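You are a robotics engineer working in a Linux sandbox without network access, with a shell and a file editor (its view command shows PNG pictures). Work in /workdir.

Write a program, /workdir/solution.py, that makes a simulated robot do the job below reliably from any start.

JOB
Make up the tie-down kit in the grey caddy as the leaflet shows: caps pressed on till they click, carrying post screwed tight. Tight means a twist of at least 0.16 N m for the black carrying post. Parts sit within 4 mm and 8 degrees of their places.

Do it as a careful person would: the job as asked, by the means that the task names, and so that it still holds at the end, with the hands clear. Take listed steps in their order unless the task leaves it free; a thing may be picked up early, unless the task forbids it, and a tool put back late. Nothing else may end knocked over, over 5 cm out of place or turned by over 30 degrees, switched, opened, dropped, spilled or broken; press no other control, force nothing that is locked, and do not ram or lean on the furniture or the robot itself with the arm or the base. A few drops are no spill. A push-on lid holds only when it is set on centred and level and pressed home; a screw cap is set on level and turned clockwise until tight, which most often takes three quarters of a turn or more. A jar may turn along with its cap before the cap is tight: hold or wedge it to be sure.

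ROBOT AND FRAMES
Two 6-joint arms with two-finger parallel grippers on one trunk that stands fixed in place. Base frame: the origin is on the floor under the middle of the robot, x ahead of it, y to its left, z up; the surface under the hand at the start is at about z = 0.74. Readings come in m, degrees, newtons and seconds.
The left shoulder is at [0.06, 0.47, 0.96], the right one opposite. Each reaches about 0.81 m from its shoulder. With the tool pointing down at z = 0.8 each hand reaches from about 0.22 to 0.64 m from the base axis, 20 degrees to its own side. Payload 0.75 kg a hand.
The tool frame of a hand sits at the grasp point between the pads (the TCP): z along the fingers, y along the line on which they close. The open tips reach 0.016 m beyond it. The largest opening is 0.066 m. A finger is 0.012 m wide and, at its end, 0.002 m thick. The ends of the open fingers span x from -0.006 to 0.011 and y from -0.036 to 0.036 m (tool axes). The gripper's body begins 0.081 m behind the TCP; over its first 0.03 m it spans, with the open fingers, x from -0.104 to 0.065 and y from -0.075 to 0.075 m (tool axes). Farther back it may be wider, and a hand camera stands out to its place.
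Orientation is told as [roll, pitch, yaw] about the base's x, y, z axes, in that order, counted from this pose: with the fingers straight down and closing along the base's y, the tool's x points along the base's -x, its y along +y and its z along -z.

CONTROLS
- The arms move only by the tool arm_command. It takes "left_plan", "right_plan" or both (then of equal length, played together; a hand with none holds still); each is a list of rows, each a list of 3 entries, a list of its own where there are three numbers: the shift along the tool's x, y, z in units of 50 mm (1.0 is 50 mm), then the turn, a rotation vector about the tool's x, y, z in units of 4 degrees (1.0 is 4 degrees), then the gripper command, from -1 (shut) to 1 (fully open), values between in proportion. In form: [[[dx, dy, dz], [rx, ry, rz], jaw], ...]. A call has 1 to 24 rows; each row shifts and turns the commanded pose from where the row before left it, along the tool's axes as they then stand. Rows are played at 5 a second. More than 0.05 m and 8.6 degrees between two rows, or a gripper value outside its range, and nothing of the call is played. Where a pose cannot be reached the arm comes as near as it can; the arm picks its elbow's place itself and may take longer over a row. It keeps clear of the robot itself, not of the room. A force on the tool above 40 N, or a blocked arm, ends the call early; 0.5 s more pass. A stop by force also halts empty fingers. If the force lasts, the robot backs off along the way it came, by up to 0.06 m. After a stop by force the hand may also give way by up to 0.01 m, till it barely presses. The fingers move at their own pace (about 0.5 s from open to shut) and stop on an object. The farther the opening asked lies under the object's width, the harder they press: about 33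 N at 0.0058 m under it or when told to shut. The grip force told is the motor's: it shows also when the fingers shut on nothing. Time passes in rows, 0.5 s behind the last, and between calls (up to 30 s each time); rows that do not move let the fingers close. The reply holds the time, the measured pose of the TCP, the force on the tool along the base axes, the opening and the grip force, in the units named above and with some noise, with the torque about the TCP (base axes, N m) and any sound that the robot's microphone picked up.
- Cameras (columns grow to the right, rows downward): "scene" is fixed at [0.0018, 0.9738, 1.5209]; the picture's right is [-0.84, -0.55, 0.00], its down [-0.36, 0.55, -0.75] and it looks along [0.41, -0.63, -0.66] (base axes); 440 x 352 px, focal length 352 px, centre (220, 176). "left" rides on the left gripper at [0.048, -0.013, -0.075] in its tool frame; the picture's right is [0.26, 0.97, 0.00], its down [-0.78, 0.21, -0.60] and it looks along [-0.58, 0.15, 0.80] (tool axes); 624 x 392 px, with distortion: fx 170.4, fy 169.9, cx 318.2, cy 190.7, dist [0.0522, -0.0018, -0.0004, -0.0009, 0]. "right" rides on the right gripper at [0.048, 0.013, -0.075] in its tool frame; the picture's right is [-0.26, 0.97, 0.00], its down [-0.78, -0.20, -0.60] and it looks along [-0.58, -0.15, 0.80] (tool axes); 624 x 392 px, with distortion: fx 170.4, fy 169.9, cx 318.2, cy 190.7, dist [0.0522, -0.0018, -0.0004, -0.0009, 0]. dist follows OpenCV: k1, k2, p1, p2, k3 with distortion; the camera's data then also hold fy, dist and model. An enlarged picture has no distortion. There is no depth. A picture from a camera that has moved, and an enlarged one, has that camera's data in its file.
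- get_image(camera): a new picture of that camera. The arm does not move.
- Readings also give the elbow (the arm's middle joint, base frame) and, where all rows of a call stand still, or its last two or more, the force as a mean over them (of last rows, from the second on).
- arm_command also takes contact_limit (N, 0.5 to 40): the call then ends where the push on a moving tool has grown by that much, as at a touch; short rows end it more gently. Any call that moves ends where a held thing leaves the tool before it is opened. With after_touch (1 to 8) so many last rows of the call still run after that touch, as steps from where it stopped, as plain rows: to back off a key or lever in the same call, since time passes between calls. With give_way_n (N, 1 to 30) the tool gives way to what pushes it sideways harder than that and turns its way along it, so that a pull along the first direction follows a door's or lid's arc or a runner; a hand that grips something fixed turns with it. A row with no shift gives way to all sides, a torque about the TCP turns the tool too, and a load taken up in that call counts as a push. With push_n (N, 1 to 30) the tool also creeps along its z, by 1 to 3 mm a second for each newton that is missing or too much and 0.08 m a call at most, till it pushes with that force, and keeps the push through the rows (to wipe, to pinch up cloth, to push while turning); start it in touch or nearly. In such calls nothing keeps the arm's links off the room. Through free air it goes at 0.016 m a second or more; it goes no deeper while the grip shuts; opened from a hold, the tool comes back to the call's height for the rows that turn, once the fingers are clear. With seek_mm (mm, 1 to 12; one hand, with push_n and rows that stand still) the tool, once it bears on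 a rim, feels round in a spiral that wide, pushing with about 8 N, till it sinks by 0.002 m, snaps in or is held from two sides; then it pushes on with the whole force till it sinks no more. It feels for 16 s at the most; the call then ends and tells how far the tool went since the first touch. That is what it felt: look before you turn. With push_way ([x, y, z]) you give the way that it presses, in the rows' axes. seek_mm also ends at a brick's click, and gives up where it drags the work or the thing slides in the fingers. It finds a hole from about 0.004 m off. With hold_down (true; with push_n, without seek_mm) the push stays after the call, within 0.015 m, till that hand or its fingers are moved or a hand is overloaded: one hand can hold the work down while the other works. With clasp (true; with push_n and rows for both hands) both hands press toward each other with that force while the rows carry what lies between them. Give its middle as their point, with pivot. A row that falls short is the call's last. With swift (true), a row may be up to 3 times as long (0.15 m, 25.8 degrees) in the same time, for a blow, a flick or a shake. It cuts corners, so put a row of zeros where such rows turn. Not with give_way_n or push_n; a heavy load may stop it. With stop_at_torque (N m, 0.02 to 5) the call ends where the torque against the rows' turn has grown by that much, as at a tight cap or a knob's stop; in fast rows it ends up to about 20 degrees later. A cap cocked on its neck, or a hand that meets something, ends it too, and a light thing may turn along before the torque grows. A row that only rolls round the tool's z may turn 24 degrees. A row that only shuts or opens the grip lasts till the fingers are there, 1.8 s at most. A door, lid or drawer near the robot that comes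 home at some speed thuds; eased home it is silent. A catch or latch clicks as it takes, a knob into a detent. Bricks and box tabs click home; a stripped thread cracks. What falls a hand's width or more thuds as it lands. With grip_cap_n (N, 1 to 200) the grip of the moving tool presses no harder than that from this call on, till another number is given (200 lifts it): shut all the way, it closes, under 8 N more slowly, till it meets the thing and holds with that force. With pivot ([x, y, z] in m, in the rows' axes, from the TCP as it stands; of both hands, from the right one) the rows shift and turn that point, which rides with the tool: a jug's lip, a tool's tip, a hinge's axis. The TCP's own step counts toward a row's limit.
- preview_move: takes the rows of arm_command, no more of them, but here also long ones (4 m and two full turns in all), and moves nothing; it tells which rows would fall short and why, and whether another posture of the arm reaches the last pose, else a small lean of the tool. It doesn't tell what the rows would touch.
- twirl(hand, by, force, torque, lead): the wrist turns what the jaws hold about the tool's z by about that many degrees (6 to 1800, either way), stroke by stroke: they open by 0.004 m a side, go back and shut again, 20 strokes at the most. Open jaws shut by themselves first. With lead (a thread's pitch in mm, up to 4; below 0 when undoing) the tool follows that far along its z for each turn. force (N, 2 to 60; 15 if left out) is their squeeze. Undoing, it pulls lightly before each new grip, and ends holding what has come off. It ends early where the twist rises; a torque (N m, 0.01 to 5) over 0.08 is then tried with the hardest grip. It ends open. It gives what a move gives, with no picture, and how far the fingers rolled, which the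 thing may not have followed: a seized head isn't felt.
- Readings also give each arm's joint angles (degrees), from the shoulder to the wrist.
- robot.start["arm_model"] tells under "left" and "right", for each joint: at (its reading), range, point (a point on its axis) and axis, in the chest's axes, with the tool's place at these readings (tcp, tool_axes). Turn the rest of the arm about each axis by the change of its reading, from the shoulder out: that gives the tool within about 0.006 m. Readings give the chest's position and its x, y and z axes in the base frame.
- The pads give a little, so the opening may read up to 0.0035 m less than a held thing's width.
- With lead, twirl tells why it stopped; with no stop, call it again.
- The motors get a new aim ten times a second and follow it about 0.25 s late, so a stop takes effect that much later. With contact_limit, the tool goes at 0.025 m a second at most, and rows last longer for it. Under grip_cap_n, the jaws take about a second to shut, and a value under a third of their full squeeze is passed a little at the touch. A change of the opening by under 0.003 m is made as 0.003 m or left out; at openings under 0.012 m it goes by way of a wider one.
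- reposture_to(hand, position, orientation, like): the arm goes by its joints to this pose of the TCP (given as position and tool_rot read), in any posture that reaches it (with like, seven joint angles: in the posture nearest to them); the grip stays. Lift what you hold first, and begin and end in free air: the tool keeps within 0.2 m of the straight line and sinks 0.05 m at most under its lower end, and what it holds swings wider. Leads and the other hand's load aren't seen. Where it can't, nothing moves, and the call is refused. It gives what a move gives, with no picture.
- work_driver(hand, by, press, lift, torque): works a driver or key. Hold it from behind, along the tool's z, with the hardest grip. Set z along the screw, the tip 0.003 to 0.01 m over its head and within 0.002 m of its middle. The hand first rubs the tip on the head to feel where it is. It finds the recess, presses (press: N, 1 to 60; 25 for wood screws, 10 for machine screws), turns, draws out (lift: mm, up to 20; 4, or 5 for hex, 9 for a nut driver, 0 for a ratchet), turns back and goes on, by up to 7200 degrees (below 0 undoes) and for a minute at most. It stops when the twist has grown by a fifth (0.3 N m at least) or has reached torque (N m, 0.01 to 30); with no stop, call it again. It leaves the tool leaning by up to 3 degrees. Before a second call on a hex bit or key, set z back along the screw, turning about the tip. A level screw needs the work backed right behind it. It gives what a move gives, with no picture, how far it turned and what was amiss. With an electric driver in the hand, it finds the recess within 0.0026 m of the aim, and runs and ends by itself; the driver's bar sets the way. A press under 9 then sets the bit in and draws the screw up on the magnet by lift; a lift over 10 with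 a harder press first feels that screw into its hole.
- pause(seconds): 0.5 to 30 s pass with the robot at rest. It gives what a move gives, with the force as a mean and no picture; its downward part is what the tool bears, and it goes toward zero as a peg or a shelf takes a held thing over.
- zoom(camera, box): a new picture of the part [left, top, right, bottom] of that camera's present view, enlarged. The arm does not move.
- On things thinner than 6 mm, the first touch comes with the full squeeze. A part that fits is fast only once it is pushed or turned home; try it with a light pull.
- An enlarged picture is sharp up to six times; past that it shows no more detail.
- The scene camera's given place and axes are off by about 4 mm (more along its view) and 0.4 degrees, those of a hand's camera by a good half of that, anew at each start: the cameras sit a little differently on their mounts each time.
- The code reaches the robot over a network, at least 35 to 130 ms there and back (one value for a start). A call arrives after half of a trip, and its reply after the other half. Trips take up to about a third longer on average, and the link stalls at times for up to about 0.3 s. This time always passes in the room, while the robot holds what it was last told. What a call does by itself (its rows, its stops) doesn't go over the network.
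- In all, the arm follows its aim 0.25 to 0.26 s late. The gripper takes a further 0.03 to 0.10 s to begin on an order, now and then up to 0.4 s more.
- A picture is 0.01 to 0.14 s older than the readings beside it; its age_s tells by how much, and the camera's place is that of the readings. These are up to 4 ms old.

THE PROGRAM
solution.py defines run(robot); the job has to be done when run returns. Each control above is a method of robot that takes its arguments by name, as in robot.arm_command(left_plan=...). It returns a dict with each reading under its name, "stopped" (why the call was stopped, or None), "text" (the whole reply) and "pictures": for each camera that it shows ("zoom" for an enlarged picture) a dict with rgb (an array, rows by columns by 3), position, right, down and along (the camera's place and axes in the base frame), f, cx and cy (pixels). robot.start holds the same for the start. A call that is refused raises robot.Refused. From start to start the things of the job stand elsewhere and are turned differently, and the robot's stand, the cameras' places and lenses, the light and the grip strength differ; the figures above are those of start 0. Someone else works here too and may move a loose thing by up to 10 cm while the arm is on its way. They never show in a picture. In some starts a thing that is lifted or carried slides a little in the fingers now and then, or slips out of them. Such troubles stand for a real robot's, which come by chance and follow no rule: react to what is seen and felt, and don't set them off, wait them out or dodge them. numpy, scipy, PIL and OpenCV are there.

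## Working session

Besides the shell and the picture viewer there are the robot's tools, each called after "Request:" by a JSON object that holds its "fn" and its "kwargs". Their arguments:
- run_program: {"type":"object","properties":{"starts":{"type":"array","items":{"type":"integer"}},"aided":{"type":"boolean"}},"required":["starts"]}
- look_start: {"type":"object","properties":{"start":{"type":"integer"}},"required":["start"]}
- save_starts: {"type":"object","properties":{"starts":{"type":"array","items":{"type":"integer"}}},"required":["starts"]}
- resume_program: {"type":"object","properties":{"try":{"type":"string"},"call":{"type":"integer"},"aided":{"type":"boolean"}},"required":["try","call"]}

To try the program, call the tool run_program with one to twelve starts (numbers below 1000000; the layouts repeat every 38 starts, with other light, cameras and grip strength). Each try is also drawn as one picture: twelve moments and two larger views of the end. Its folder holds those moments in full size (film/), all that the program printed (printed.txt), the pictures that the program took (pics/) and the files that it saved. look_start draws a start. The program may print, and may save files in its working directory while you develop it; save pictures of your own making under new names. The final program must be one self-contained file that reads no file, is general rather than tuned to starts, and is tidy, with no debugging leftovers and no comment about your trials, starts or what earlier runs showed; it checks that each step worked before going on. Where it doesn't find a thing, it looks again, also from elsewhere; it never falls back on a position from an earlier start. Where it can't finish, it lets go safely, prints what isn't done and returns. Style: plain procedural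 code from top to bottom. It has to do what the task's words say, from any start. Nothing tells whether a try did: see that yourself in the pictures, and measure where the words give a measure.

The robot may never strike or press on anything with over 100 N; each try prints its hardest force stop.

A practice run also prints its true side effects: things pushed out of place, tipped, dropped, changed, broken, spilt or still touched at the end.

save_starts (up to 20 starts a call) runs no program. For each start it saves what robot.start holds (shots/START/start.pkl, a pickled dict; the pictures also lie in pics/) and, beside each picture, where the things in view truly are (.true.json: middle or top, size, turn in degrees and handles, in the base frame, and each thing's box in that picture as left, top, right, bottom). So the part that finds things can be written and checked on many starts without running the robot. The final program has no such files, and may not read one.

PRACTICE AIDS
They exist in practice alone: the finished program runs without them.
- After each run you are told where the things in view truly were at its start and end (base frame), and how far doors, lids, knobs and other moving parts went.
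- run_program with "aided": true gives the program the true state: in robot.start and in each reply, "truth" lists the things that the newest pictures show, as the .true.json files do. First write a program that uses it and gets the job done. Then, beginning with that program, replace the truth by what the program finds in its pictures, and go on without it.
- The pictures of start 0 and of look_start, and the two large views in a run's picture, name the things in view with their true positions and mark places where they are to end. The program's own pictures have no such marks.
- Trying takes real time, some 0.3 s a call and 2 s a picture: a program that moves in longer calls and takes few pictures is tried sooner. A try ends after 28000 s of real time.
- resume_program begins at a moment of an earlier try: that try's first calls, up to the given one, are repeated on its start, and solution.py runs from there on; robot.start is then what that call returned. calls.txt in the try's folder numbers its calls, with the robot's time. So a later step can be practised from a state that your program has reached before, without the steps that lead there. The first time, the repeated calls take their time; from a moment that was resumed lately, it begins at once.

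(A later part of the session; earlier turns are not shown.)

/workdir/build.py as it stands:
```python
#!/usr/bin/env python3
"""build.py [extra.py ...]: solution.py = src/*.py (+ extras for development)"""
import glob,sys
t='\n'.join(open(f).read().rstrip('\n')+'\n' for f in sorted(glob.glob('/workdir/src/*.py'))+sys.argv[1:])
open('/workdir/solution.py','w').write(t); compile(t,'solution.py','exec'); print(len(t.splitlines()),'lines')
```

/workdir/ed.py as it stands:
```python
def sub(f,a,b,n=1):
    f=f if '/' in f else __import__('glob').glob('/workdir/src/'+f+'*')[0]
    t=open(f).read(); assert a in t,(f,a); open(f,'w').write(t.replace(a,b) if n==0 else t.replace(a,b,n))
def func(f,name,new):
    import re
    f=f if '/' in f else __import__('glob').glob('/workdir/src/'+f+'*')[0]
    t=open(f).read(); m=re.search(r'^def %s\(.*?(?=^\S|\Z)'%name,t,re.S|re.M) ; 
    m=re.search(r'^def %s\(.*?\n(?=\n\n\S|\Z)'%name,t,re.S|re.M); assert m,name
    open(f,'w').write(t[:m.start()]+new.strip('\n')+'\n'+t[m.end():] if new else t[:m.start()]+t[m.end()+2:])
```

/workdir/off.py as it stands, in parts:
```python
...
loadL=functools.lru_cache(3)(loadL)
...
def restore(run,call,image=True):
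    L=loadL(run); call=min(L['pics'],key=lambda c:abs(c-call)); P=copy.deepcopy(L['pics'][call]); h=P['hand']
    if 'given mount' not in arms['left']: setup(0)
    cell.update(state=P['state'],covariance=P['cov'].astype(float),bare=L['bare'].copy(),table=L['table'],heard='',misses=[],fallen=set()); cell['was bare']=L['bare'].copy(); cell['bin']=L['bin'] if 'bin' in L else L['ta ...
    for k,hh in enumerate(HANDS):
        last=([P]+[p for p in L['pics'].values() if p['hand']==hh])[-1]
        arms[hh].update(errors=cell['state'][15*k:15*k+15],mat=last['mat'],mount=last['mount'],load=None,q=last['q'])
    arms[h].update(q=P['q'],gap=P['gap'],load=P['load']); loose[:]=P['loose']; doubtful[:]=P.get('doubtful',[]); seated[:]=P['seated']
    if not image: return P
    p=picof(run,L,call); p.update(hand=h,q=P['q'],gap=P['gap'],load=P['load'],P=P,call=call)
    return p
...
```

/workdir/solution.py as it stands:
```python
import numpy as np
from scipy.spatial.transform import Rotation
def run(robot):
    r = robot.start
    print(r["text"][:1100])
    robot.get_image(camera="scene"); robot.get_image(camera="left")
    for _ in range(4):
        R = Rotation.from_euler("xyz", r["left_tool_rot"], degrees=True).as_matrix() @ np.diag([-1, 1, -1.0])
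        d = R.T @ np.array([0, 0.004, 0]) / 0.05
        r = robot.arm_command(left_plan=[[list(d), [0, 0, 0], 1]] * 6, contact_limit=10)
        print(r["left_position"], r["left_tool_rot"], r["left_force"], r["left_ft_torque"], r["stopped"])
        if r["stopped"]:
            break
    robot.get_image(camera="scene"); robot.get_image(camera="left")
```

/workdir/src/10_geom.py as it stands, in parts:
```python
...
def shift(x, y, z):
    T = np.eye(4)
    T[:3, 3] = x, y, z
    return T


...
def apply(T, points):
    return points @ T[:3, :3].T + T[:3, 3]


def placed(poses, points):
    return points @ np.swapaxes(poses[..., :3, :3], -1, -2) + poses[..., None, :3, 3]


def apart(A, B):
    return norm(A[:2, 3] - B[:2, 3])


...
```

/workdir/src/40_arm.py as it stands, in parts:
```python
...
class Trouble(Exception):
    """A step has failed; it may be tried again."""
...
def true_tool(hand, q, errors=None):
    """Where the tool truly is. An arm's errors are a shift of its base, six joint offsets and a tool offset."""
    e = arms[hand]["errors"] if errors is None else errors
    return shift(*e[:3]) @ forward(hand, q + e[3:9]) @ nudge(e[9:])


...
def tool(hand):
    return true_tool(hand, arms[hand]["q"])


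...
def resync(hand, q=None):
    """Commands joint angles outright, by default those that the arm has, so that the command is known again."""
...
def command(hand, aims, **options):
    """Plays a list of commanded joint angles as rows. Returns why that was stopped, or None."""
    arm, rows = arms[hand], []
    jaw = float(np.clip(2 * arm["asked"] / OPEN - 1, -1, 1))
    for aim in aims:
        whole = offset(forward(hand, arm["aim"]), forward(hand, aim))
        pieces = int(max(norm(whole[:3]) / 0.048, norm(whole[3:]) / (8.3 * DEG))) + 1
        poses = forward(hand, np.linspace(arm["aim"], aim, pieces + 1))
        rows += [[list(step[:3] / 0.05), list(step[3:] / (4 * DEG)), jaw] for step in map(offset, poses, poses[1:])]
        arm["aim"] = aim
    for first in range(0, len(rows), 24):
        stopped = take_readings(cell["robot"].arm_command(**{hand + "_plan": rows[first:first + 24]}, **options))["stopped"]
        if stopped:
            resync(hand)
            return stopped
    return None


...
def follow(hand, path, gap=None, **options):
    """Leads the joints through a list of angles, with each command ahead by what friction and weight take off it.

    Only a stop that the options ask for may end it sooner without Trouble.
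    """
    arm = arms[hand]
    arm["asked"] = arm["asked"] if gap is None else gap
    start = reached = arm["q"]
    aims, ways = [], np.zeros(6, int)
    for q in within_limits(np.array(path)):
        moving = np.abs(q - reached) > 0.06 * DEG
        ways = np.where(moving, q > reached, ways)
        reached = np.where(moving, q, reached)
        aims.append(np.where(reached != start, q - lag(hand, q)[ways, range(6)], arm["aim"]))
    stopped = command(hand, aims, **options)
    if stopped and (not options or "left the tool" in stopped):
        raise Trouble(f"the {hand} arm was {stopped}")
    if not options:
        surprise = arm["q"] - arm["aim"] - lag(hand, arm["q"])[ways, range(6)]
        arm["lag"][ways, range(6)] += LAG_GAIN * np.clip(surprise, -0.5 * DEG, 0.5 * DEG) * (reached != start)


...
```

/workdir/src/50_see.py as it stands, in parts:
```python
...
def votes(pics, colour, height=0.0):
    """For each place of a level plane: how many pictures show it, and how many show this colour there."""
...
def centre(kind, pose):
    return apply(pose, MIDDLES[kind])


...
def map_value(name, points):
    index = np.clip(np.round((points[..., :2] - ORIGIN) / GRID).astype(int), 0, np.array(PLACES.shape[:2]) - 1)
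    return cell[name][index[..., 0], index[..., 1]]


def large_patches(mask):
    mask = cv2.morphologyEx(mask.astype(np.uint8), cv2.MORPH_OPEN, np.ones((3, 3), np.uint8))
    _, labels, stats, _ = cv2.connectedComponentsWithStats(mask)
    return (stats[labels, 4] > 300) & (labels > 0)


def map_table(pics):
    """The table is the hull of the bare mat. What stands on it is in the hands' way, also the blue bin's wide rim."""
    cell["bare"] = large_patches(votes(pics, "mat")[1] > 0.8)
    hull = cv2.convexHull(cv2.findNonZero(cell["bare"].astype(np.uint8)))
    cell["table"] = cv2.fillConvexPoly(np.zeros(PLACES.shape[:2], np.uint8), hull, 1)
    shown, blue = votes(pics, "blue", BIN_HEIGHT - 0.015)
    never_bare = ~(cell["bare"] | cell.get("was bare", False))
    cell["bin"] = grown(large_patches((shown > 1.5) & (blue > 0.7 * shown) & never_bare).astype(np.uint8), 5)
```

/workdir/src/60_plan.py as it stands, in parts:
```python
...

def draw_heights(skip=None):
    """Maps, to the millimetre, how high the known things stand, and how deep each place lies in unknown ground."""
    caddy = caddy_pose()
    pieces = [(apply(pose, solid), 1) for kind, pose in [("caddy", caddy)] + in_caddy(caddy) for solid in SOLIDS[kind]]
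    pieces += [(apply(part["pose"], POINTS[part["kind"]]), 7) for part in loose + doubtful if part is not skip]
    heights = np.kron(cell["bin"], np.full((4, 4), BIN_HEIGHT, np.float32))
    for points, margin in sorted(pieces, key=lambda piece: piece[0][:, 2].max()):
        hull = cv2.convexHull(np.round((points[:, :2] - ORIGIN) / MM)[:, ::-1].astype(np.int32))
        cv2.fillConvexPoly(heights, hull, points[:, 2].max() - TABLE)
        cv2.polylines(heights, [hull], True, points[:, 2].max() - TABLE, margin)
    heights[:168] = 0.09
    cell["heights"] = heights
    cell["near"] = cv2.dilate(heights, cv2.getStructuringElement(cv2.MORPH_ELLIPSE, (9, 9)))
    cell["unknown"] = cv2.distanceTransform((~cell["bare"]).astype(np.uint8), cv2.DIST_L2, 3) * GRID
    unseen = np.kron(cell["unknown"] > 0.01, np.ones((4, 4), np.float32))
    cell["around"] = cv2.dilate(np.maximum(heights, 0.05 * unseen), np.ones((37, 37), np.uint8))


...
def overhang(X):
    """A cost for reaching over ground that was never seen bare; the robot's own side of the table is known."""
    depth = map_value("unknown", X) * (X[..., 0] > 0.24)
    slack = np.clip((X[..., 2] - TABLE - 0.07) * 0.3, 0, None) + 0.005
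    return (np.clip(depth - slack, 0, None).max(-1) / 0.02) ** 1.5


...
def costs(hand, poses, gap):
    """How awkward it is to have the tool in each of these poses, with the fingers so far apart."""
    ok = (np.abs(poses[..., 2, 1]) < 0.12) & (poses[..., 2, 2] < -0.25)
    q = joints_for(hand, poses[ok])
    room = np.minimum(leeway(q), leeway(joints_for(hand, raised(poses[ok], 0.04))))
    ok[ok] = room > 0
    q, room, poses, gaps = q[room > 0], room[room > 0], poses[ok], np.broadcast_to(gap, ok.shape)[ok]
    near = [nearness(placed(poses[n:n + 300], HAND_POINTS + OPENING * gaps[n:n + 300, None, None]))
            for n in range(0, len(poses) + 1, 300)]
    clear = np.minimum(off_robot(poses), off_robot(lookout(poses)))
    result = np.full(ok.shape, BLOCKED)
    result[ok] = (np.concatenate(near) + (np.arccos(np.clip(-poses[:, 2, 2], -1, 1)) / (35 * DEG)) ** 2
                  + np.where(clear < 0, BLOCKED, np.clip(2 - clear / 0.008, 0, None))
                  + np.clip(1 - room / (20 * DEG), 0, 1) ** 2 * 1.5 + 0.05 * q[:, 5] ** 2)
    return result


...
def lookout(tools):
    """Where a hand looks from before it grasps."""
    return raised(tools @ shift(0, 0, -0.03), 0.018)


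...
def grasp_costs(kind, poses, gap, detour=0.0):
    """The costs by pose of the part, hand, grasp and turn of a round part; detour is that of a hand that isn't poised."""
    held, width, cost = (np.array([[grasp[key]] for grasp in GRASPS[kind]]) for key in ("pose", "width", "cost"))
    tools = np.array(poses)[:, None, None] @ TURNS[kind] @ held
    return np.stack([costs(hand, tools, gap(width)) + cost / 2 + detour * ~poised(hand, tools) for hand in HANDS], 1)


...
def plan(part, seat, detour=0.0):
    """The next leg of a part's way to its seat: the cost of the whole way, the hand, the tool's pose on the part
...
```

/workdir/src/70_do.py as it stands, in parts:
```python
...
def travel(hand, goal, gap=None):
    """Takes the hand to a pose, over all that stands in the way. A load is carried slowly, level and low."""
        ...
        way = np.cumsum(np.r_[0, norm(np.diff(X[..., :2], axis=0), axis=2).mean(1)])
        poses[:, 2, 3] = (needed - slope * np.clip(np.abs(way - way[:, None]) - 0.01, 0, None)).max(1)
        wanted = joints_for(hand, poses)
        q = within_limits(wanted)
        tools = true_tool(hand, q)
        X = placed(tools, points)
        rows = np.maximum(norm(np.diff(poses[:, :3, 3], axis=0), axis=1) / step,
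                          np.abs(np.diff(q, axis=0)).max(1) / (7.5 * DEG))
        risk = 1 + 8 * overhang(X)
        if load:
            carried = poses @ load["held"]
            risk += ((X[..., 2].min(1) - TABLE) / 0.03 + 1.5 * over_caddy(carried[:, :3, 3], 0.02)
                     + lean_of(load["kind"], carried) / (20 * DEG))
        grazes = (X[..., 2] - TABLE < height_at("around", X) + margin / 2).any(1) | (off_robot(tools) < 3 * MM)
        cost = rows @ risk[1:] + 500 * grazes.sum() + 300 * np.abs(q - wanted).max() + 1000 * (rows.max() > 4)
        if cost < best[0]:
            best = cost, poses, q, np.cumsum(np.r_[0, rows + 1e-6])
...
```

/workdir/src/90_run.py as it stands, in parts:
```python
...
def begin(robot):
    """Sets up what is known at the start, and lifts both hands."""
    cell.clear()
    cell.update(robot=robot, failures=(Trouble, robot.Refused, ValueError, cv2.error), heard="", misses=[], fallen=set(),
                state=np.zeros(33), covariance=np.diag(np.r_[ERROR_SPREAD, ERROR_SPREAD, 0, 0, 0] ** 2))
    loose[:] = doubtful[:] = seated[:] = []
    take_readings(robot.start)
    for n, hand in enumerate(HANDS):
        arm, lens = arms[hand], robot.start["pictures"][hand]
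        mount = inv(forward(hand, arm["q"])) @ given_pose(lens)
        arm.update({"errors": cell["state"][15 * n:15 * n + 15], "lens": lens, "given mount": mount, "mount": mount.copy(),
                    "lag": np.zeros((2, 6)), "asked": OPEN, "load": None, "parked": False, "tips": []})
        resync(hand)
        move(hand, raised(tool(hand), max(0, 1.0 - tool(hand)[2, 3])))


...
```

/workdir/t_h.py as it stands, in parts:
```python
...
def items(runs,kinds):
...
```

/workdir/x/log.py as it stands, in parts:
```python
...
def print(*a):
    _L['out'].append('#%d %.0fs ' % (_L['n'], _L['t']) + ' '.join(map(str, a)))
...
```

Request:
{"fn": "resume_program", "kwargs": {"try": "045_start287", "call": 857}}

```text
start 287: the program ran to its end; ended at 1307 s after 5 calls; force stops 1, the hardest at 40 N; side effects: none; picture: runs/046_start287/film.png
truly, at the start (base frame, m): grey strap caddy middle [0.546, 0.093, 0.775], turned -80.0 degrees; black corner guard middle [0.342, 0.333, 0.762], turned 95.0 degrees; blue strap coil middle [0.491, 0.345, 0.752], turned -164.0 degrees; red strap hook middle [0.508, -0.432, 0.744], turned 160.0 degrees; cam buckle middle [0.452, -0.212, 0.747], turned 74.0 degrees; black corner guard middle [0.48, 0.646, 0.762], turned -20.0 degrees; blue strap coil middle [0.569, 0.35, 0.752], turned -85.0 degrees; red strap hook middle [0.536, -0.297, 0.744], turned -98.0 degrees; cam buckle middle [0.623, -0.227, 0.747], turned 179.0 degrees; black corner guard middle [0.553, 0.51, 0.762], turned 109.0 degrees; yellow strap coil middle [0.677, 0.396, 0.752], turned -133.0 degrees; red strap hook middle [0.587, -0.144, 0.744], turned -21.0 degrees; cam buckle middle [0.346, -0.262, 0.747], turned -111.0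 degrees; black corner guard middle [0.377, 0.512, 0.762], turned 178.0 degrees; yellow strap coil middle [0.478, 0.431, 0.752], turned -86.0 degrees; red strap hook middle [0.641, -0.327, 0.744], turned -61.0 degrees
truly, at the end (base frame, m): grey strap caddy middle [0.423, 0.111, 0.775], turned -74.0 degrees; black corner guard middle [0.531, 0.003, 0.77], turned 105.0 degrees; blue strap coil middle [0.397, 0.202, 0.76], turned 167.0 degrees; red strap hook middle [0.467, 0.181, 0.752], turned -75.0 degrees; cam buckle middle [0.371, 0.069, 0.755], turned -74.0 degrees; black corner guard middle [0.48, 0.646, 0.762], turned -20.0 degrees; blue strap coil middle [0.449, 0.019, 0.76], turned -118.0 degrees; red strap hook middle [0.497, 0.077, 0.752], turned -75.0 degrees; cam buckle middle [0.386, 0.019, 0.755], turned -74.0 degrees; black corner guard middle [0.315, 0.22, 0.77], turned -73.0 degrees; yellow strap coil middle [0.449, 0.019, 0.785], turned -178.0 degrees; red strap hook middle [0.467, 0.18, 0.76], turned -74.0 degrees; cam buckle middle [0.357, 0.119, 0.755], turned -74.0 degrees; black corner guard middle [0.456, 0.261, 0.77], turned -164.0 degrees; yellow strap coil middle [0.397, 0.203, 0.785], turned -127.0 degrees; red strap hook middle [0.498, 0.076, 0.76], turned -74.0 degrees
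t: 1305.4
left_position: [0.4741, 0.6397, 0.9018]
left_tool_rot: [-2.5, -0.3, 69.2]
left_force: [-4.1, -2.0, -2.4]
left_ft_torque: [0.04, -0.17, -0.02]
left_finger_gap: 0.0659
left_gripper_force: 0.0
left_joint angles: [-23.0, 21.2, 0.0, 91.7, 1.7, 65.1, 45.5]
left_elbow: [0.211, 0.5342, 1.218]
right_position: [0.3062, -0.4546, 1.0311]
right_tool_rot: [-2.1, -0.5, 6.7]
right_force: [1.0, -0.1, 0.6]
right_ft_torque: [-0.01, 0.01, 0.0]
right_finger_gap: 0.0482
right_gripper_force: 0.1
right_joint angles: [5.3, -21.3, 0.0, 117.2, -2.1, 83.7, -1.2]
right_elbow: [0.0071, -0.4751, 1.2612]
left joints allow a turn about the tool's z of: [220.0, -130.0]
chest position: [0.0, -0.0001, 0.96]
chest axes: [[1.0, 0.0, 0.0], [0.0, 1.0, 0.0], [0.0, 0.0, 1.0]]
stops so far: 1, the hardest at 40 N
stopped in row 23 (left hand): the force on the tool passed its limit at 40 N (the readings are from after the stop); the commanded pose is now the measured one
[0.4759, 0.6389, 0.9059] [-2.7, 0.2, 69.1] [1.7, 0.1, -0.1] [-0.06, 0.07, 0.0] stopped in row 4 (left hand): the force on the tool changed by as much as was asked; the commanded pose now lies on the row's line, as far along as the tool got
```

```bash
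cd /workdir; cp final_v1.py solution.py; ls runs/046_start287/pics; python3 - <<'E'
import cv2, glob, numpy as np
fs=sorted(glob.glob('runs/046_start287/pics/*.png')); print(fs)
ims=[cv2.resize(cv2.imread(f),(624,392)) for f in fs[-4:]]
cv2.imwrite('v/a.png',np.vstack([np.hstack(ims[i:i+2]) for i in range(0,len(ims),2)]))
E
```

```text
916_scene.json
916_scene.png
917_left.json
917_left.png
919_scene.json
919_scene.png
920_left.json
920_left.png
['runs/046_start287/pics/916_scene.png', 'runs/046_start287/pics/917_left.png', 'runs/046_start287/pics/919_scene.png', 'runs/046_start287/pics/920_left.png']
```

View /workdir/v/a.png

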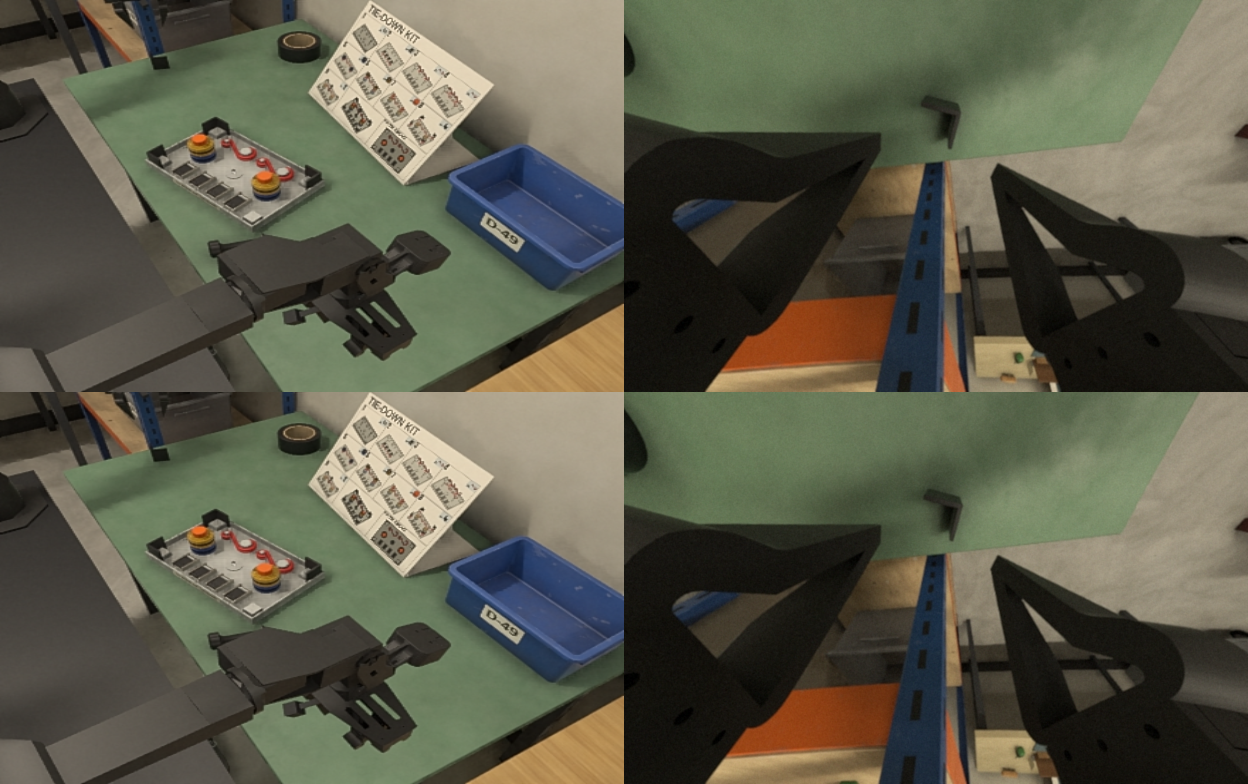

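```bash
cd /workdir; cat > t125.py <<'E'
exec(open('/workdir/off.py').read())
import glob
np.set_printoptions(precision=0,suppress=True,linewidth=200)
seen={}
for d in sorted(glob.glob('runs/04[0134]_start*')+glob.glob('runs/03[5678]_start*')):
    run=d[5:]
    try: L=loadL(run)
    except Exception: continue
    restore(run,10**6,False)
    beyond=cv2.distanceTransform(1-cell['table'],cv2.DIST_L2,3)*GRID; cell['beyond']=beyond
    worst={}
    for x in L['lag']:
        X=apply(true_tool(x['h'],x['q']),HAND_POINTS+OPENING*.04); b=map_value('beyond',X)*(X[:,0]>.24)
        if b.max()>0.008 and b.max()>worst.get(x['by'],(0,))[0]: worst[x['by']]=(b.max(),X[b.argmax()],x['call'])
    ys=PLACES[110][cell['table'][110]>0][:,1]
    if worst: print(run,int(run.split('start')[1])%38,'edges %.2f %.2f'%(ys.min(),ys.max()),' '.join('%s#%d %.0f %s'%(k,v[2],v[0]/MM,v[1]/MM) for k,v in sorted(worst.items(),key=lambda kv:-kv[1][0])[:3]))
E
(ulimit -v 3000000; timeout 550 python3 t125.py) | cut -c1-200
```

```text
035_start198 8 edges -0.38 0.86 park#44 138 [ 294. -526. 1110.] look_round#39 130 [ 455. -515. 1080.]
035_start206 16 edges -0.37 0.86 park#44 149 [ 312. -524. 1109.] look_round#39 141 [ 464. -512. 1077.] take#707 15 [ 418. -383.  860.]
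035_start207 17 edges -0.46 0.77 park#44 61 [ 337. -522. 1115.] look_round#39 50 [ 455. -511. 1083.] take#208 11 [ 321. -473.  881.]
035_start208 18 edges -0.36 0.87 park#44 157 [ 310. -522. 1108.] look_round#39 145 [ 451. -512. 1078.]
035_start209 19 edges -0.46 0.77 park#44 61 [ 324. -523. 1108.] look_round#39 50 [ 454. -513. 1078.]
035_start210 20 edges -0.37 0.86 park#44 153 [ 318. -526. 1115.] look_round#39 138 [ 446. -510. 1086.] take#597 11 [318. 870. 891.]
035_start211 21 edges -0.51 0.72 grip#452 19 [ 561. -529.  927.] align#453 19 [ 561. -529.  919.] lower#454 19 [ 562. -528.  909.]
035_start212 22 edges -0.32 0.92 park#44 195 [ 301. -522. 1111.] look_round#39 183 [ 450. -509. 1083.]
035_start213 23 edges -0.36 0.86 park#44 157 [ 311. -526. 1109.] look_round#39 149 [ 450. -519. 1081.] take#212 19 [ 502. -387.  959.]
035_start214 24 edges -0.47 0.77 look_near#620 55 [ 246.  819. 1001.] park#44 46 [ 314. -522. 1107.] look_round#39 38 [ 453. -512. 1077.]
036_start209 19 edges -0.46 0.76 park#44 61 [ 325. -523. 1107.] look_round#39 50 [ 454. -512. 1078.]
036_start214 24 edges -0.48 0.78 park#364 42 [ 293. -526. 1113.] look_round#40 34 [ 452. -511. 1078.] align#667 11 [408. 794. 923.]
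036_start216 26 edges -0.41 0.83 park#129 111 [ 304. -523. 1110.] look_round#39 99 [ 451. -513. 1081.] take#617 11 [525. 839. 963.]
036_start217 27 edges -0.51 0.71 park#474 11 [ 292. -526. 1111.]
036_start218 28 edges -0.37 0.87 park#44 149 [ 308. -523. 1107.] look_round#39 138 [ 458. -513. 1076.]
036_start219 29 edges -0.33 0.91 park#44 191 [ 323. -528. 1111.] look_round#39 183 [ 444. -521. 1085.]
036_start220 30 edges -0.37 0.86 park#44 153 [ 304. -530. 1113.] look_round#40 138 [ 443. -514. 1088.]
036_start221 31 edges -0.46 0.76 park#44 65 [ 289. -527. 1110.] look_round#39 53 [ 451. -514. 1081.] take#555 15 [388. 776. 962.]
036_start222 32 edges -0.36 0.87 park#44 153 [ 332. -525. 1114.] look_round#39 141 [ 449. -511. 1085.]
037_start223 33 edges -0.32 0.91 park#44 195 [ 314. -523. 1117.] look_round#40 183 [ 463. -510. 1085.]
037_start224 34 edges -0.36 0.87 park#44 153 [ 322. -523. 1114.] look_round#39 141 [ 459. -510. 1082.] take#430 15 [ 515. -379.  956.]
037_start225 35 edges -0.32 0.91 park#44 206 [ 302. -531. 1117.] look_round#39 187 [ 462. -514. 1084.]
037_start226 36 edges -0.46 0.78 park#44 61 [ 297. -522. 1110.] look_round#39 50 [ 458. -511. 1080.]
037_start227 37 edges -0.32 0.92 park#44 195 [ 296. -526. 1117.] look_round#39 180 [ 457. -512. 1085.]
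037_start228 0 edges -0.37 0.86 park#44 153 [ 299. -527. 1111.] look_round#39 141 [ 451. -519. 1081.] look_near#187 38 [ 443. -410.  994.]
037_start229 1 edges -0.41 0.82 park#44 111 [ 315. -524. 1113.] look_round#39 96 [ 453. -511. 1084.]
037_start230 2 edges -0.41 0.82 park#44 115 [ 293. -527. 1108.] look_round#39 99 [ 456. -515. 1078.] take#837 19 [ 603. -433.  890.]
037_start231 3 edges -0.42 0.82 begin#4 130 [ 376. -548. 1095.] park#44 111 [ 307. -527. 1111.] look_round#39 96 [ 458. -515. 1082.]
037_start232 4 edges -0.46 0.78 begin#4 84 [ 423. -546. 1092.] park#44 65 [ 309. -522. 1107.] look_round#39 53 [ 459. -513. 1077.]
038_start233 5 edges -0.42 0.81 park#44 111 [ 290. -529. 1113.] look_round#39 96 [ 452. -516. 1083.]
038_start234 6 edges -0.52 0.71 begin#4 27 [ 414. -551. 1113.]
038_start235 7 edges -0.31 0.92 park#129 202 [ 328. -522. 1112.] look_round#39 187 [ 454. -508. 1076.]
038_start236 8 edges -0.37 0.86 park#44 149 [ 305. -526. 1109.] look_round#39 138 [ 455. -516. 1079.]
038_start237 9 edges -0.51 0.72 park#44 15 [ 329. -522. 1112.] take#521 11 [392. 728. 964.]
038_start238 10 edges -0.41 0.82 park#44 111 [ 306. -526. 1111.] look_round#39 99 [ 454. -514. 1082.] take#471 15 [ 447. -429.  885.]
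038_start239 11 edges -0.36 0.87 park#44 153 [ 324. -523. 1112.] look_round#39 141 [ 464. -510. 1078.]
038_start240 12 edges -0.41 0.82 park#129 111 [ 325. -522. 1113.] look_round#40 96 [ 451. -506. 1081.] grip#708 31 [321. 847. 963.]
038_start241 13 edges -0.42 0.82 park#44 96 [ 321. -522. 1107.] look_round#39 88 [ 450. -512. 1080.]
038_start242 14 edges -0.27 0.97 park#44 244 [ 314. -526. 1110.] look_round#1176 233 [ 455. -514. 1082.] take#275 11 [ 420. -284.  868.]
040_start243 15 edges -0.27 0.97 park#44 241 [ 330. -523. 1116.] look_round#39 229 [ 458. -512. 1085.]
040_start244 16 edges -0.36 0.87 park#44 153 [ 300. -524. 1109.] look_round#39 141 [ 453. -510. 1079.] look_near#311 31 [ 359. -397.  994.]
040_start245 17 edges -0.46 0.77 park#44 61 [ 336. -523. 1115.] look_round#39 50 [ 455. -511. 1084.] take#244 11 [ 319. -473.  881.]
040_start246 18 edges -0.36 0.87 park#44 157 [ 291. -522. 1111.] look_round#39 145 [ 452. -511. 1081.]
040_start247 19 edges -0.48 0.76 park#44 34 [ 313. -523. 1108.] look_round#39 31 [ 453. -513. 1078.] take#510 11 [348. 774. 911.]
040_start248 20 edges -0.38 0.86 park#44 141 [ 319. -526. 1114.] look_round#39 134 [ 458. -515. 1083.] grip#561 11 [301. 881. 864.]
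040_start249 21 edges -0.51 0.72 take#749 31 [452. 754. 917.] grip#745 27 [452. 753. 930.] align#746 27 [452. 754. 921.]
040_start250 22 edges -0.31 0.92 park#44 199 [ 300. -522. 1113.] look_round#39 187 [ 450. -507. 1083.]
041_start252 24 edges -0.46 0.77 park#44 61 [ 337. -522. 1108.] look_round#39 46 [ 452. -509. 1078.] take#711 23 [408. 796. 919.]
041_start254 26 edges -0.41 0.82 park#129 111 [ 326. -523. 1112.] look_round#39 99 [ 452. -512. 1080.]
041_start256 28 edges -0.37 0.87 park#129 151 [ 293. -523. 1111.] look_round#805 141 [ 456. -515. 1082.]
041_start257 29 edges -0.33 0.91 park#44 191 [ 324. -527. 1105.] look_round#39 180 [ 444. -522. 1082.]
041_start258 30 edges -0.38 0.86 park#44 138 [ 329. -529. 1110.] look_round#39 130 [ 444. -516. 1088.]
041_start259 31 edges -0.46 0.77 park#44 65 [ 289. -527. 1111.] look_round#1842 53 [ 456. -514. 1082.] take#628 38 [ 529. -498.  856.]
041_start260 32 edges -0.37 0.87 park#44 149 [ 332. -524. 1113.] look_round#39 138 [ 448. -511. 1086.]
041_start261 33 edges -0.32 0.91 park#44 199 [ 305. -526. 1119.] look_round#39 180 [ 465. -509. 1085.] grip#239 23 [ 523. -339.  930.]
041_start262 34 edges -0.36 0.87 park#44 160 [ 299. -527. 1114.] look_round#39 141 [ 460. -508. 1082.] take#390 19 [ 512. -381.  955.]
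043_start263 35 edges -0.32 0.91 park#44 202 [ 302. -530. 1117.] look_round#39 183 [ 464. -516. 1085.]
043_start264 36 edges -0.47 0.78 park#44 46 [ 307. -523. 1109.] look_round#39 38 [ 457. -512. 1078.]
043_start265 37 edges -0.32 0.91 park#44 195 [ 328. -523. 1115.] look_round#39 183 [ 457. -511. 1084.] grip#472 23 [515. 930. 912.]
043_start266 0 edges -0.38 0.86 look_round#39 130 [ 450. -518. 1081.] park#44 130 [ 300. -527. 1109.]
043_start267 1 edges -0.41 0.82 park#44 111 [ 292. -526. 1113.] look_round#39 96 [ 452. -512. 1085.]
043_start268 2 edges -0.41 0.82 park#225 110 [ 293. -523. 1112.] look_round#39 99 [ 456. -514. 1078.] take#862 23 [ 493. -435.  860.]
043_start269 3 edges -0.42 0.82 begin#4 126 [ 399. -547. 1116.] park#44 107 [ 296. -527. 1111.] look_round#39 96 [ 457. -517. 1081.]
043_start270 4 edges -0.46 0.77 begin#4 80 [ 421. -546. 1095.] park#44 61 [ 319. -522. 1108.] look_round#39 53 [ 459. -510. 1079.]
043_start271 5 edges -0.42 0.81 park#44 107 [ 334. -527. 1113.] look_round#39 92 [ 456. -512. 1084.]
043_start272 6 edges -0.52 0.73 begin#4 27 [ 414. -551. 1081.]
044_start273 7 edges -0.31 0.96 park#129 202 [ 316. -522. 1112.] look_round#39 191 [ 456. -512. 1076.]
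044_start274 8 edges -0.37 0.87 park#44 153 [ 303. -526. 1108.] look_round#40 145 [ 453. -518. 1079.] take#252 15 [ 439. -384.  883.]
044_start276 10 edges -0.41 0.81 park#44 111 [ 294. -526. 1112.] look_round#39 99 [ 455. -514. 1081.] take#357 15 [ 445. -427.  886.]
044_start277 11 edges -0.36 0.87 park#197 160 [ 292. -526. 1111.] look_round#39 145 [ 463. -512. 1077.] look_near#174 31 [ 489. -393.  995.]
044_start278 12 edges -0.41 0.82 park#129 111 [ 316. -523. 1112.] look_round#39 96 [ 452. -506. 1081.] take#690 19 [334. 845. 984.]
044_start279 13 edges -0.41 0.82 park#197 111 [ 295. -527. 1111.] look_round#39 96 [ 447. -513. 1081.]
044_start280 14 edges -0.27 0.97 park#44 244 [ 303. -526. 1111.] look_round#39 233 [ 454. -515. 1082.]
044_start281 15 edges -0.27 0.97 park#44 244 [ 308. -526. 1115.] look_round#39 229 [ 456. -512. 1085.]
044_start282 16 edges -0.36 0.87 park#275 157 [ 294. -526. 1113.] look_round#39 141 [ 465. -512. 1077.] take#795 15 [ 420. -381.  863.]
```

```bash
cd /workdir; cat > e3.py <<'E'
from ed import *
sub('50','''    """The table is the hull of the bare mat. What stands on it is in the hands' way, also the blue bin's wide rim."""
    cell["bare"] = large_patches(votes(pics, "mat")[1] > 0.8)
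''','''    """The table is the hull of the bare mat. What stands on it is in the hands' way, also the blue bin's wide rim."""
    cell["bare"] = large_patches(votes(pics, "mat")[1] > 0.8)
    cell["left edge"] = np.median((PLACES[..., 1] * cell["bare"]).max(1)[np.abs(PLACES[:, 0, 0] - 0.45) < 0.2])
''')
sub('60','''def draw_heights(skip=None):''','''def hazard(poses):
    """A cost for a hand that reaches out to the tall rack left of the table, or stands as when it ran into something."""
    X = placed(poses, BALLS[:, :3])
    beyond = np.clip((X[..., 1] + BALLS[:, 3]).max(-1) - cell["left edge"] - 0.025, 0, None)
    again = sum(norm((X - apply(T, BALLS[:, :3]))[..., :2], axis=-1).mean(-1) < 0.04 for T in cell["bumps"])
    return (beyond / 0.008) ** 1.5 + 5 * again


def draw_heights(skip=None):''')
sub('60','''                  + np.clip(1 - room / (20 * DEG), 0, 1) ** 2 * 1.5 + 0.05 * q[:, 5] ** 2)''',
'''                  + np.maximum(hazard(poses), hazard(lookout(poses)))
                  + np.clip(1 - room / (20 * DEG), 0, 1) ** 2 * 1.5 + 0.05 * q[:, 5] ** 2)''')
sub('70','''        risk = 1 + 8 * overhang(X)''','''        risk = 1 + 8 * (overhang(X) + hazard(tools))''')
sub('40','''    stopped = command(hand, aims, **options)
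    if stopped and (not options or "left the tool" in stopped):
        raise Trouble(f"the {hand} arm was {stopped}")
    if not options:''','''    stopped = command(hand, aims, **options)
    if stopped and "left the tool" in stopped:
        raise Trouble(f"the {hand} hand has lost its load")
    if stopped and not options:
        cell["bumps"].append(tool(hand))
        raise Trouble(f"the {hand} arm has run into something")
    if not options:''')
sub('40','''        resync(hand)
        raise Trouble(f"the {hand} arm was {stopped}")''','''        resync(hand)
        raise Trouble(f"the {hand} hand has lost its load")''')
sub('90','''    cell.update(robot=robot, failures=(Trouble, robot.Refused, ValueError, cv2.error), heard="", misses=[], fallen=set(),
                state=np.zeros(33), covariance=np.diag(np.r_[ERROR_SPREAD, ERROR_SPREAD, 0, 0, 0] ** 2))''',
'''    cell.update(robot=robot, failures=(Trouble, robot.Refused, ValueError, cv2.error),
                heard="", misses=[], bumps=[], fallen=set(),
                state=np.zeros(33), covariance=np.diag(np.r_[ERROR_SPREAD, ERROR_SPREAD, 0, 0, 0] ** 2))''')
E
PYTHONPATH=. python3 e3.py; python3 build.py; python3 lint.py; awk 'length>125' solution.py
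sed -i "s/heard='',misses=\[\],fallen=set());/heard='',misses=[],bumps=[],fallen=set()); cell['left edge']=np.median((PLACES[..., 1] * cell['bare']).max(1)[np.abs(PLACES[:, 0, 0] - 0.45) < 0.2]);/" off.py; grep -n "left edge" off.py | cut -c1-80; cat x/res.py | head -40; cat vl.py | head -12
cat > t126.py <<'E'
exec(open('/workdir/off.py').read())
import glob
np.set_printoptions(precision=0,suppress=True,linewidth=200)
E={}; real=hazard; n=0
for d in sorted(glob.glob('runs/04[0134]_start*')):
    run=d[5:]
    L=loadL(run); restore(run,10**6,False); lay=int(run.split('start')[1])%38
    E.setdefault(lay,[]).append(round(cell['left edge']*1000)); done=set()
    for c,P in L['pics'].items():
        if P['part'] is None or P['part']['pose'][1,3]<cell['left edge']-.13 or len(P['seated']) in done: continue
        done.add(len(P['seated'])); restore(run,c,False)
        part=min(loose,key=lambda p:apart(p['pose'],P['part']['pose'])); seat=SEATS[len(seated)][1]; out=[]
        for hazard in (lambda p:np.zeros(len(p)),real):
            cost,h,g,stop=plan(part,seat); G=part['pose']@g['pose']
            y=max((apply(T,BALLS[:,:3])[:,1]+BALLS[:,3]).max() for T in (G,lookout(G)))-cell['left edge']
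            out.append('%.1f tilt %.0f ball %.0f %s'%(cost,np.arccos(-G[2,2]*.9999)/DEG,y/MM,'stop'*(stop is not None)))
        n+=1
        if out[0]!=out[1]: print(run,c,part['kind'],'%.0f'%((cell['left edge']-centre(part['kind'],part['pose'])[1])/MM),' -> '.join(out),flush=True)
print(n,sorted(E.items()))
E
(ulimit -v 3000000; timeout 550 python3 t126.py)
```

```text
2259 lines
unused top ['run']
no doc []
9:    cell.update(state=P['state'],covariance=P['cov'].astype(float),bare=L['bar
import json
def trial(robot):
    t = robot.start['t']
    for run_, call, mode in json.load(open('/workdir/resume.json')):
        L = pickle.load(open(f'/workdir/runs/{run_}/L.pkl', 'rb'))
        if abs([c[2]['t'] for c in L['calls'][:call] if 't' in c[2]][-1] - t) < 0.3: break
    else: raise RuntimeError('no match %s' % t)
    s = dict(robot.pause(seconds=0.5)); s['pictures'] = {h: robot.get_image(camera=h)['pictures'][h] for h in HANDS}
    robot.start = s
    global move
    _m = move; move = lambda *a, **k: None
    begin(robot); move = _m
    P = L['pics'][max(c for c in L['pics'] if c <= call)]
    cell['state'][:] = P['state']; cell.update(covariance=P['cov'].astype(float), bare=L['bare'].copy(), table=L['table'], bin=L['bin'])
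    cell['was bare'] = L['bare'].copy(); cell['last seen'] = P['last'] if P['last'] is not None else caddy_pose()
    for h in HANDS:
        last = [p for p in L['pics'].values() if p['hand'] == h][-1]
        arms[h].update(mat=last['mat'], mount=last['mount'], calibrated=True, asked=arms[h]['gap'], parked=h != P['hand'])
    arms[P['hand']]['load'] = P['load']
    if P['load']: arms[P['hand']]['asked'] = 0.0
    loose[:] = P['loose']; doubtful[:] = P.get('doubtful', []); seated[:] = P['seated']
    if mode == 'seated': seated.append(SEATS[len(seated)])
    del L
    for kind, pose in [("caddy", caddy_pose())] + [(part["kind"], part["pose"]) for part in loose]: clear_ground(kind, pose)
    draw_heights()
    if mode == 'recover':
        cell.update({'handled': True, 'at seat': False})
        try: recover(*SEATS[len(seated)])
        except Trouble as e: print(e)
    for kind, seat in SEATS[len(seated):][:globals().get('STEPS', 19)]:
        if not fit_in(kind, seat): break
    withdraw(); print('done', len(seated))
# vl.py run calls...   : overlay of the fits of these calls
import sys
exec(open('/workdir/dev.py').read())
import json
def loadL(run):
    return pickle.load(open(f'/workdir/runs/{run}/L.pkl','rb'))
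def picof(run,L,call):
    fs=sorted(glob.glob(f'/workdir/runs/{run}/pics/*_zoom.png'),key=lambda f:int(os.path.basename(f).split('_')[0]))
    zc=[i+1 for i,c in enumerate(L['calls']) if c[0]=='zoom']
    f=fs[zc.index(call)]
    p=dict(L['calls'][call-1][2]['pictures']['zoom']); p['rgb']=cv2.imread(f)[...,::-1].copy(); p['smooth']=cv2.GaussianBlur(p['rgb'].astype(np.float32),(0,0),.7)
    return p
040_start248 560 cap 38 0.3 tilt 10 ball 29  -> 0.3 tilt 10 ball 25 
040_start251 652 cap 40 0.3 tilt 10 ball 27  -> 0.3 tilt 10 ball 22 
041_start252 706 guard 74 0.4 tilt 10 ball 45  -> 0.9 tilt 20 ball 22 
041_start254 472 yellow 63 0.0 tilt 1 ball 30  -> 0.1 tilt 1 ball 23 
041_start260 487 blue 66 0.0 tilt 1 ball 28  -> 0.1 tilt 1 ball 25 
043_start268 834 guard 80 0.3 tilt 1 ball 30  -> 0.4 tilt 1 ball 0 
044_start278 693 guard 94 0.1 tilt 1 ball 47  -> 0.4 tilt 10 ball 23 
044_start280 561 cap 49 0.1 tilt 1 ball 37  -> 0.3 tilt 10 ball 18 
54 [(0, [852]), (1, [812]), (2, [812]), (3, [816]), (4, [760]), (5, [804]), (6, [708]), (7, [940]), (8, [856]), (9, [708]), (10, [804]), (11, [860]), (12, [820]), (13, [812]), (14, [956]), (15, [956, 956]), (16, [860, 864]), (17, [756]), (18, [864]), (19, [760]), (20, [856]), (21, [716]), (22, [912]), (23, [856]), (24, [764]), (25, [652]), (26, [812]), (27, [712]), (28, [860]), (29, [904]), (30, [856]), (31, [760]), (32, [856]), (33, [908]), (34, [860]), (35, [904]), (36, [764]), (37, [908])]
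```

```bash
cd /workdir; sed -i "s/^    cell\['was bare'\] = L\['bare'\].copy();/    cell['left edge'] = np.median((PLACES[..., 1] * cell['bare']).max(1)[np.abs(PLACES[:, 0, 0] - 0.45) < 0.2]); cell['was bare'] = L['bare'].copy();/" x/res.py; cat > t127.py <<'E'
exec(open('/workdir/off.py').read())
np.set_printoptions(precision=0,suppress=True,linewidth=200)
P=restore('040_start249',739,False)
cell['state'][30:]=[.420,.113,-74*DEG]
part=[p for p in loose if p['kind']=='guard'][0]; seat=SEATS[17][1]
T=shift(.4741,.6397,.9018); T[:3,:3]=Rotation.from_euler('xyz',[-2.5,-.3,69.2],degrees=True).as_matrix(); T=T@DOWN
edge=cell['left edge']; log=[]
def follow(hand,path,*a,**k): log.append(true_tool(hand,np.array(path)))
def resync(*a): pass
for name,e,b in (('none',2,[]),('bump',2,[T]),('rack',edge,[])):
    cell['left edge']=e; cell['bumps']=b; draw_heights(skip=part)
    A=grasp_costs('guard',[part['pose']],wide_gap)[0][0,:,0]
    print(name,'hazard at stop %.1f'%hazard(T[None])[0],' '.join('%d:%.1f'%(n,A[n]) for n in (8,9,19,20,21,22)))
    c,h,g,stop=plan(part,seat); draw_heights(); G=part['pose']@g['pose']
    for goal in (G,part['pose']@GRASPS['guard'][20]['pose']):
        t0=time.time(); travel(h,lookout(goal),OPEN); W=log[-1]
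        print('   cost %.1f'%c,goal[:2,0]*10,'rows',len(W),'ball y %.0f z %.0f'%((placed(W,BALLS[:,:3])[...,1]+BALLS[:,3]).max()/MM,W[:,2,3].max()/MM),'%.2fs'%(time.time()-t0))
E
(ulimit -v 3000000; timeout 300 python3 t127.py)
```

```text
none hazard at stop 0.0 8:0.6 9:0.8 19:1.0 20:0.4 21:0.9 22:103.9Traceback (most recent call last):
  File "/workdir/t127.py", line 16, in <module>
    t0=time.time(); travel(h,lookout(goal),OPEN); W=log[-1]
                    ~~~~~~^^^^^^^^^^^^^^^^^^^^^^
  File "/workdir/src/70_do.py", line 75, in travel
    resync(hand, arm["aim"])
                 ~~~^^^^^^^
KeyError: 'aim'
```

```bash
cd /workdir; sed -i "s/^edge=cell/arms['left']['aim']=0; edge=cell/" t127.py; (ulimit -v 3000000; timeout 300 python3 t127.py)
```

```text
none hazard at stop 0.0 8:0.6 9:0.8 19:1.0 20:0.4 21:0.9 22:103.9
   cost 4.2 [-9.  5.] rows 10 ball y 707 z 887 0.12s
   cost 4.2 [-5. -8.] rows 27 ball y 738 z 921 0.11s
bump hazard at stop 5.0 8:0.6 9:0.8 19:1.0 20:5.4 21:5.9 22:108.9
   cost 4.2 [-9.  5.] rows 10 ball y 707 z 887 0.10s
   cost 4.2 [-5. -8.] rows 24 ball y 738 z 878 0.10s
rack hazard at stop 6.6 8:0.6 9:0.8 19:1.0 20:1.0 21:7.6 22:119.0
   cost 4.2 [-9.  5.] rows 10 ball y 707 z 887 0.10s
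   cost 4.2 [-5. -8.] rows 27 ball y 738 z 921 0.09s
```

```bash
cd /workdir; ls runs/044_start273/map* runs/038_start235/map* runs/040_start249/map* runs/035_start211/map*; grep -A2 survey runs/044_start273/out.txt | cut -c1-700 | head -3; python3 - <<'E'
import cv2,glob,numpy as np
ims=[cv2.resize(cv2.imread(sorted(glob.glob('runs/%s/map*'%r))[0]),None,fx=1.25,fy=1.25)[::-1,::-1] for r in ('044_start273','038_start235','040_start249','035_start211')]
cv2.imwrite('v/a.png',np.vstack([np.hstack(ims[:2]),np.hstack(ims[2:])]))
E
grep -n "def votes" -A22 src/50_see*; grep -n "def colours" -A25 src/50_see*
```

```text
runs/035_start211/map132.png
runs/038_start235/map128.png
runs/040_start249/map132.png
runs/044_start273/map128.png
#128 154s survey [494.7 290.3  89.4] blue(320,630|0.75) blue(582,509|0.73) buckle(335,-122|0.82) buckle(256,-70|0.81) buckle(417,-67|0.81) buckle(266,18|0.79) cap(446,510|0.85) cap(547,716|0.85) guard(711,554|0.78) guard(351,790|0.77) guard(279,244|0.73) guard(416,627|0.71) hook(376,-214|0.85) hook(526,-147|0.82) hook(560,14|0.80) hook(463,53|0.78) post(291,119|0.76) yellow(618,758|0.72) yellow(515,602|0.72) ?? 
#128 154s    left [ 0.2  1.5 -1.4  0.8 -0.2 -0.1 -1.1  1.   0.8 -0.5 -0.1 -0.   0.3  0.   0. ] [1.4 0.6 0.1]
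#128 154s    right [-0.2 -1.5 -0.7 -0.7 -0.3 -0.6  4.5 -1.5  0.9  1.4  1.9  0.7  0.4 -1.2  0.1] [ 0.4 -1.7 -3.5]
126:def votes(pics, colour, height=0.0):
127-    """For each place of a level plane: how many pictures show it, and how many show this colour there."""
128-    points = np.dstack([PLACES, np.full(PLACES.shape[:2], TABLE + height)])
129-    shown, coloured = np.zeros((2,) + PLACES.shape[:2], np.float32)
130-    for pic in pics:
131-        clear = hidden(pic) == 0
132-        shown += lifted(pic, clear, points)
133-        coloured += lifted(pic, clear & colours(pic)[colour], points)
134-    return shown, coloured
135-
136-
137-def calibrate_fingers(pics):
138-    """Moves the camera's place on its hand to where the open fingertips show in these pictures."""
139-    arm = arms[pics[0]["hand"]]
140-    given, fits = inv(arm["given mount"]), []
141-    shifts = grid(1.2 * MM, *[(np.eye(3)[axis], -mm * MM, mm * MM) for axis, mm in enumerate((8, 8, 16))])
142-    for pic in pics:
143-        T = scan(pic, "finger", [given], shifts, blank(pic), 3.0)[0]
144-        cover = grown(paint(pic, blank(pic), finger_solids(OPEN)[2:], T), int(pic["f"] / 12))
145-        fits.append(fit(pic, "finger", T, cover, spread(4, 0.05), (12, 8, 5, 3, 2)))
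146-    best = max(found for _, found, _ in fits)
147-    arm["mount"][:3, 3] = np.median([inv(T)[:3, 3] for T, found, _ in fits if found >= 0.85 * best], 0)
148-
93:def colours(pic):
94-    """Masks of the mat and of what may be each kind of part, by their colours against the mat's."""
95-    if "colours" not in pic:
96-        r, g, b = np.moveaxis(np.log((pic["smooth"] + 8) / (mat_shades(pic) + 8)), -1, 0)
97-        red, blue = r - g, b - g
98-        mat = (np.abs(red) < 0.1) & (np.abs(blue) < 0.1) & (g > -0.75)
99-        plain = ~mat & (np.abs(red - 0.15) < 0.25) & (np.abs(blue - 0.1) < 0.25)
100-        dark, orange = plain & (g < -0.55), blue < 0.1 - 0.25 * red
101-        pic["colours"] = {"mat": mat, "buckle": plain, "guard": dark, "post": dark, "lever": plain & (g < -0.35),
102-                          "black": plain & (g < -1.15), "guard top": plain & (red > 0.13), "sheen": plain & (g < 0),
103-                          "hook": (red > 0.5) & ~orange, "cap": (red > 0.55) & orange, "blue": blue > 0.42,
104-                          "yellow": (red > 0.15) & (red <= 0.55) & (blue < -0.4)}
105-    return pic["colours"]
106-
107-
108-def mat_colour(pics):
109-    rgb = np.vstack([pic["smooth"][::3, ::3].reshape(-1, 3) for pic in pics])
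110-    return np.median(rgb[(rgb[:, 1] > 1.1 * rgb[:, 0]) & (rgb[:, 1] > 1.03 * rgb[:, 2]) & (rgb[:, 1] > 50)], 0)
111-
112-
113-def lifted(pic, mask, points):
114-    """A picture's mask at points of the room; 0 outside the view."""
115-    X = apply(inv(camera(pic)), points)
116-    u = np.clip(pixels(pic, X), -10, 2000).astype(np.float32)
117-    return cv2.remap(mask.astype(np.float32), u[..., 0], u[..., 1], cv2.INTER_LINEAR) * (X[..., 2] > 0.01)
118-
```

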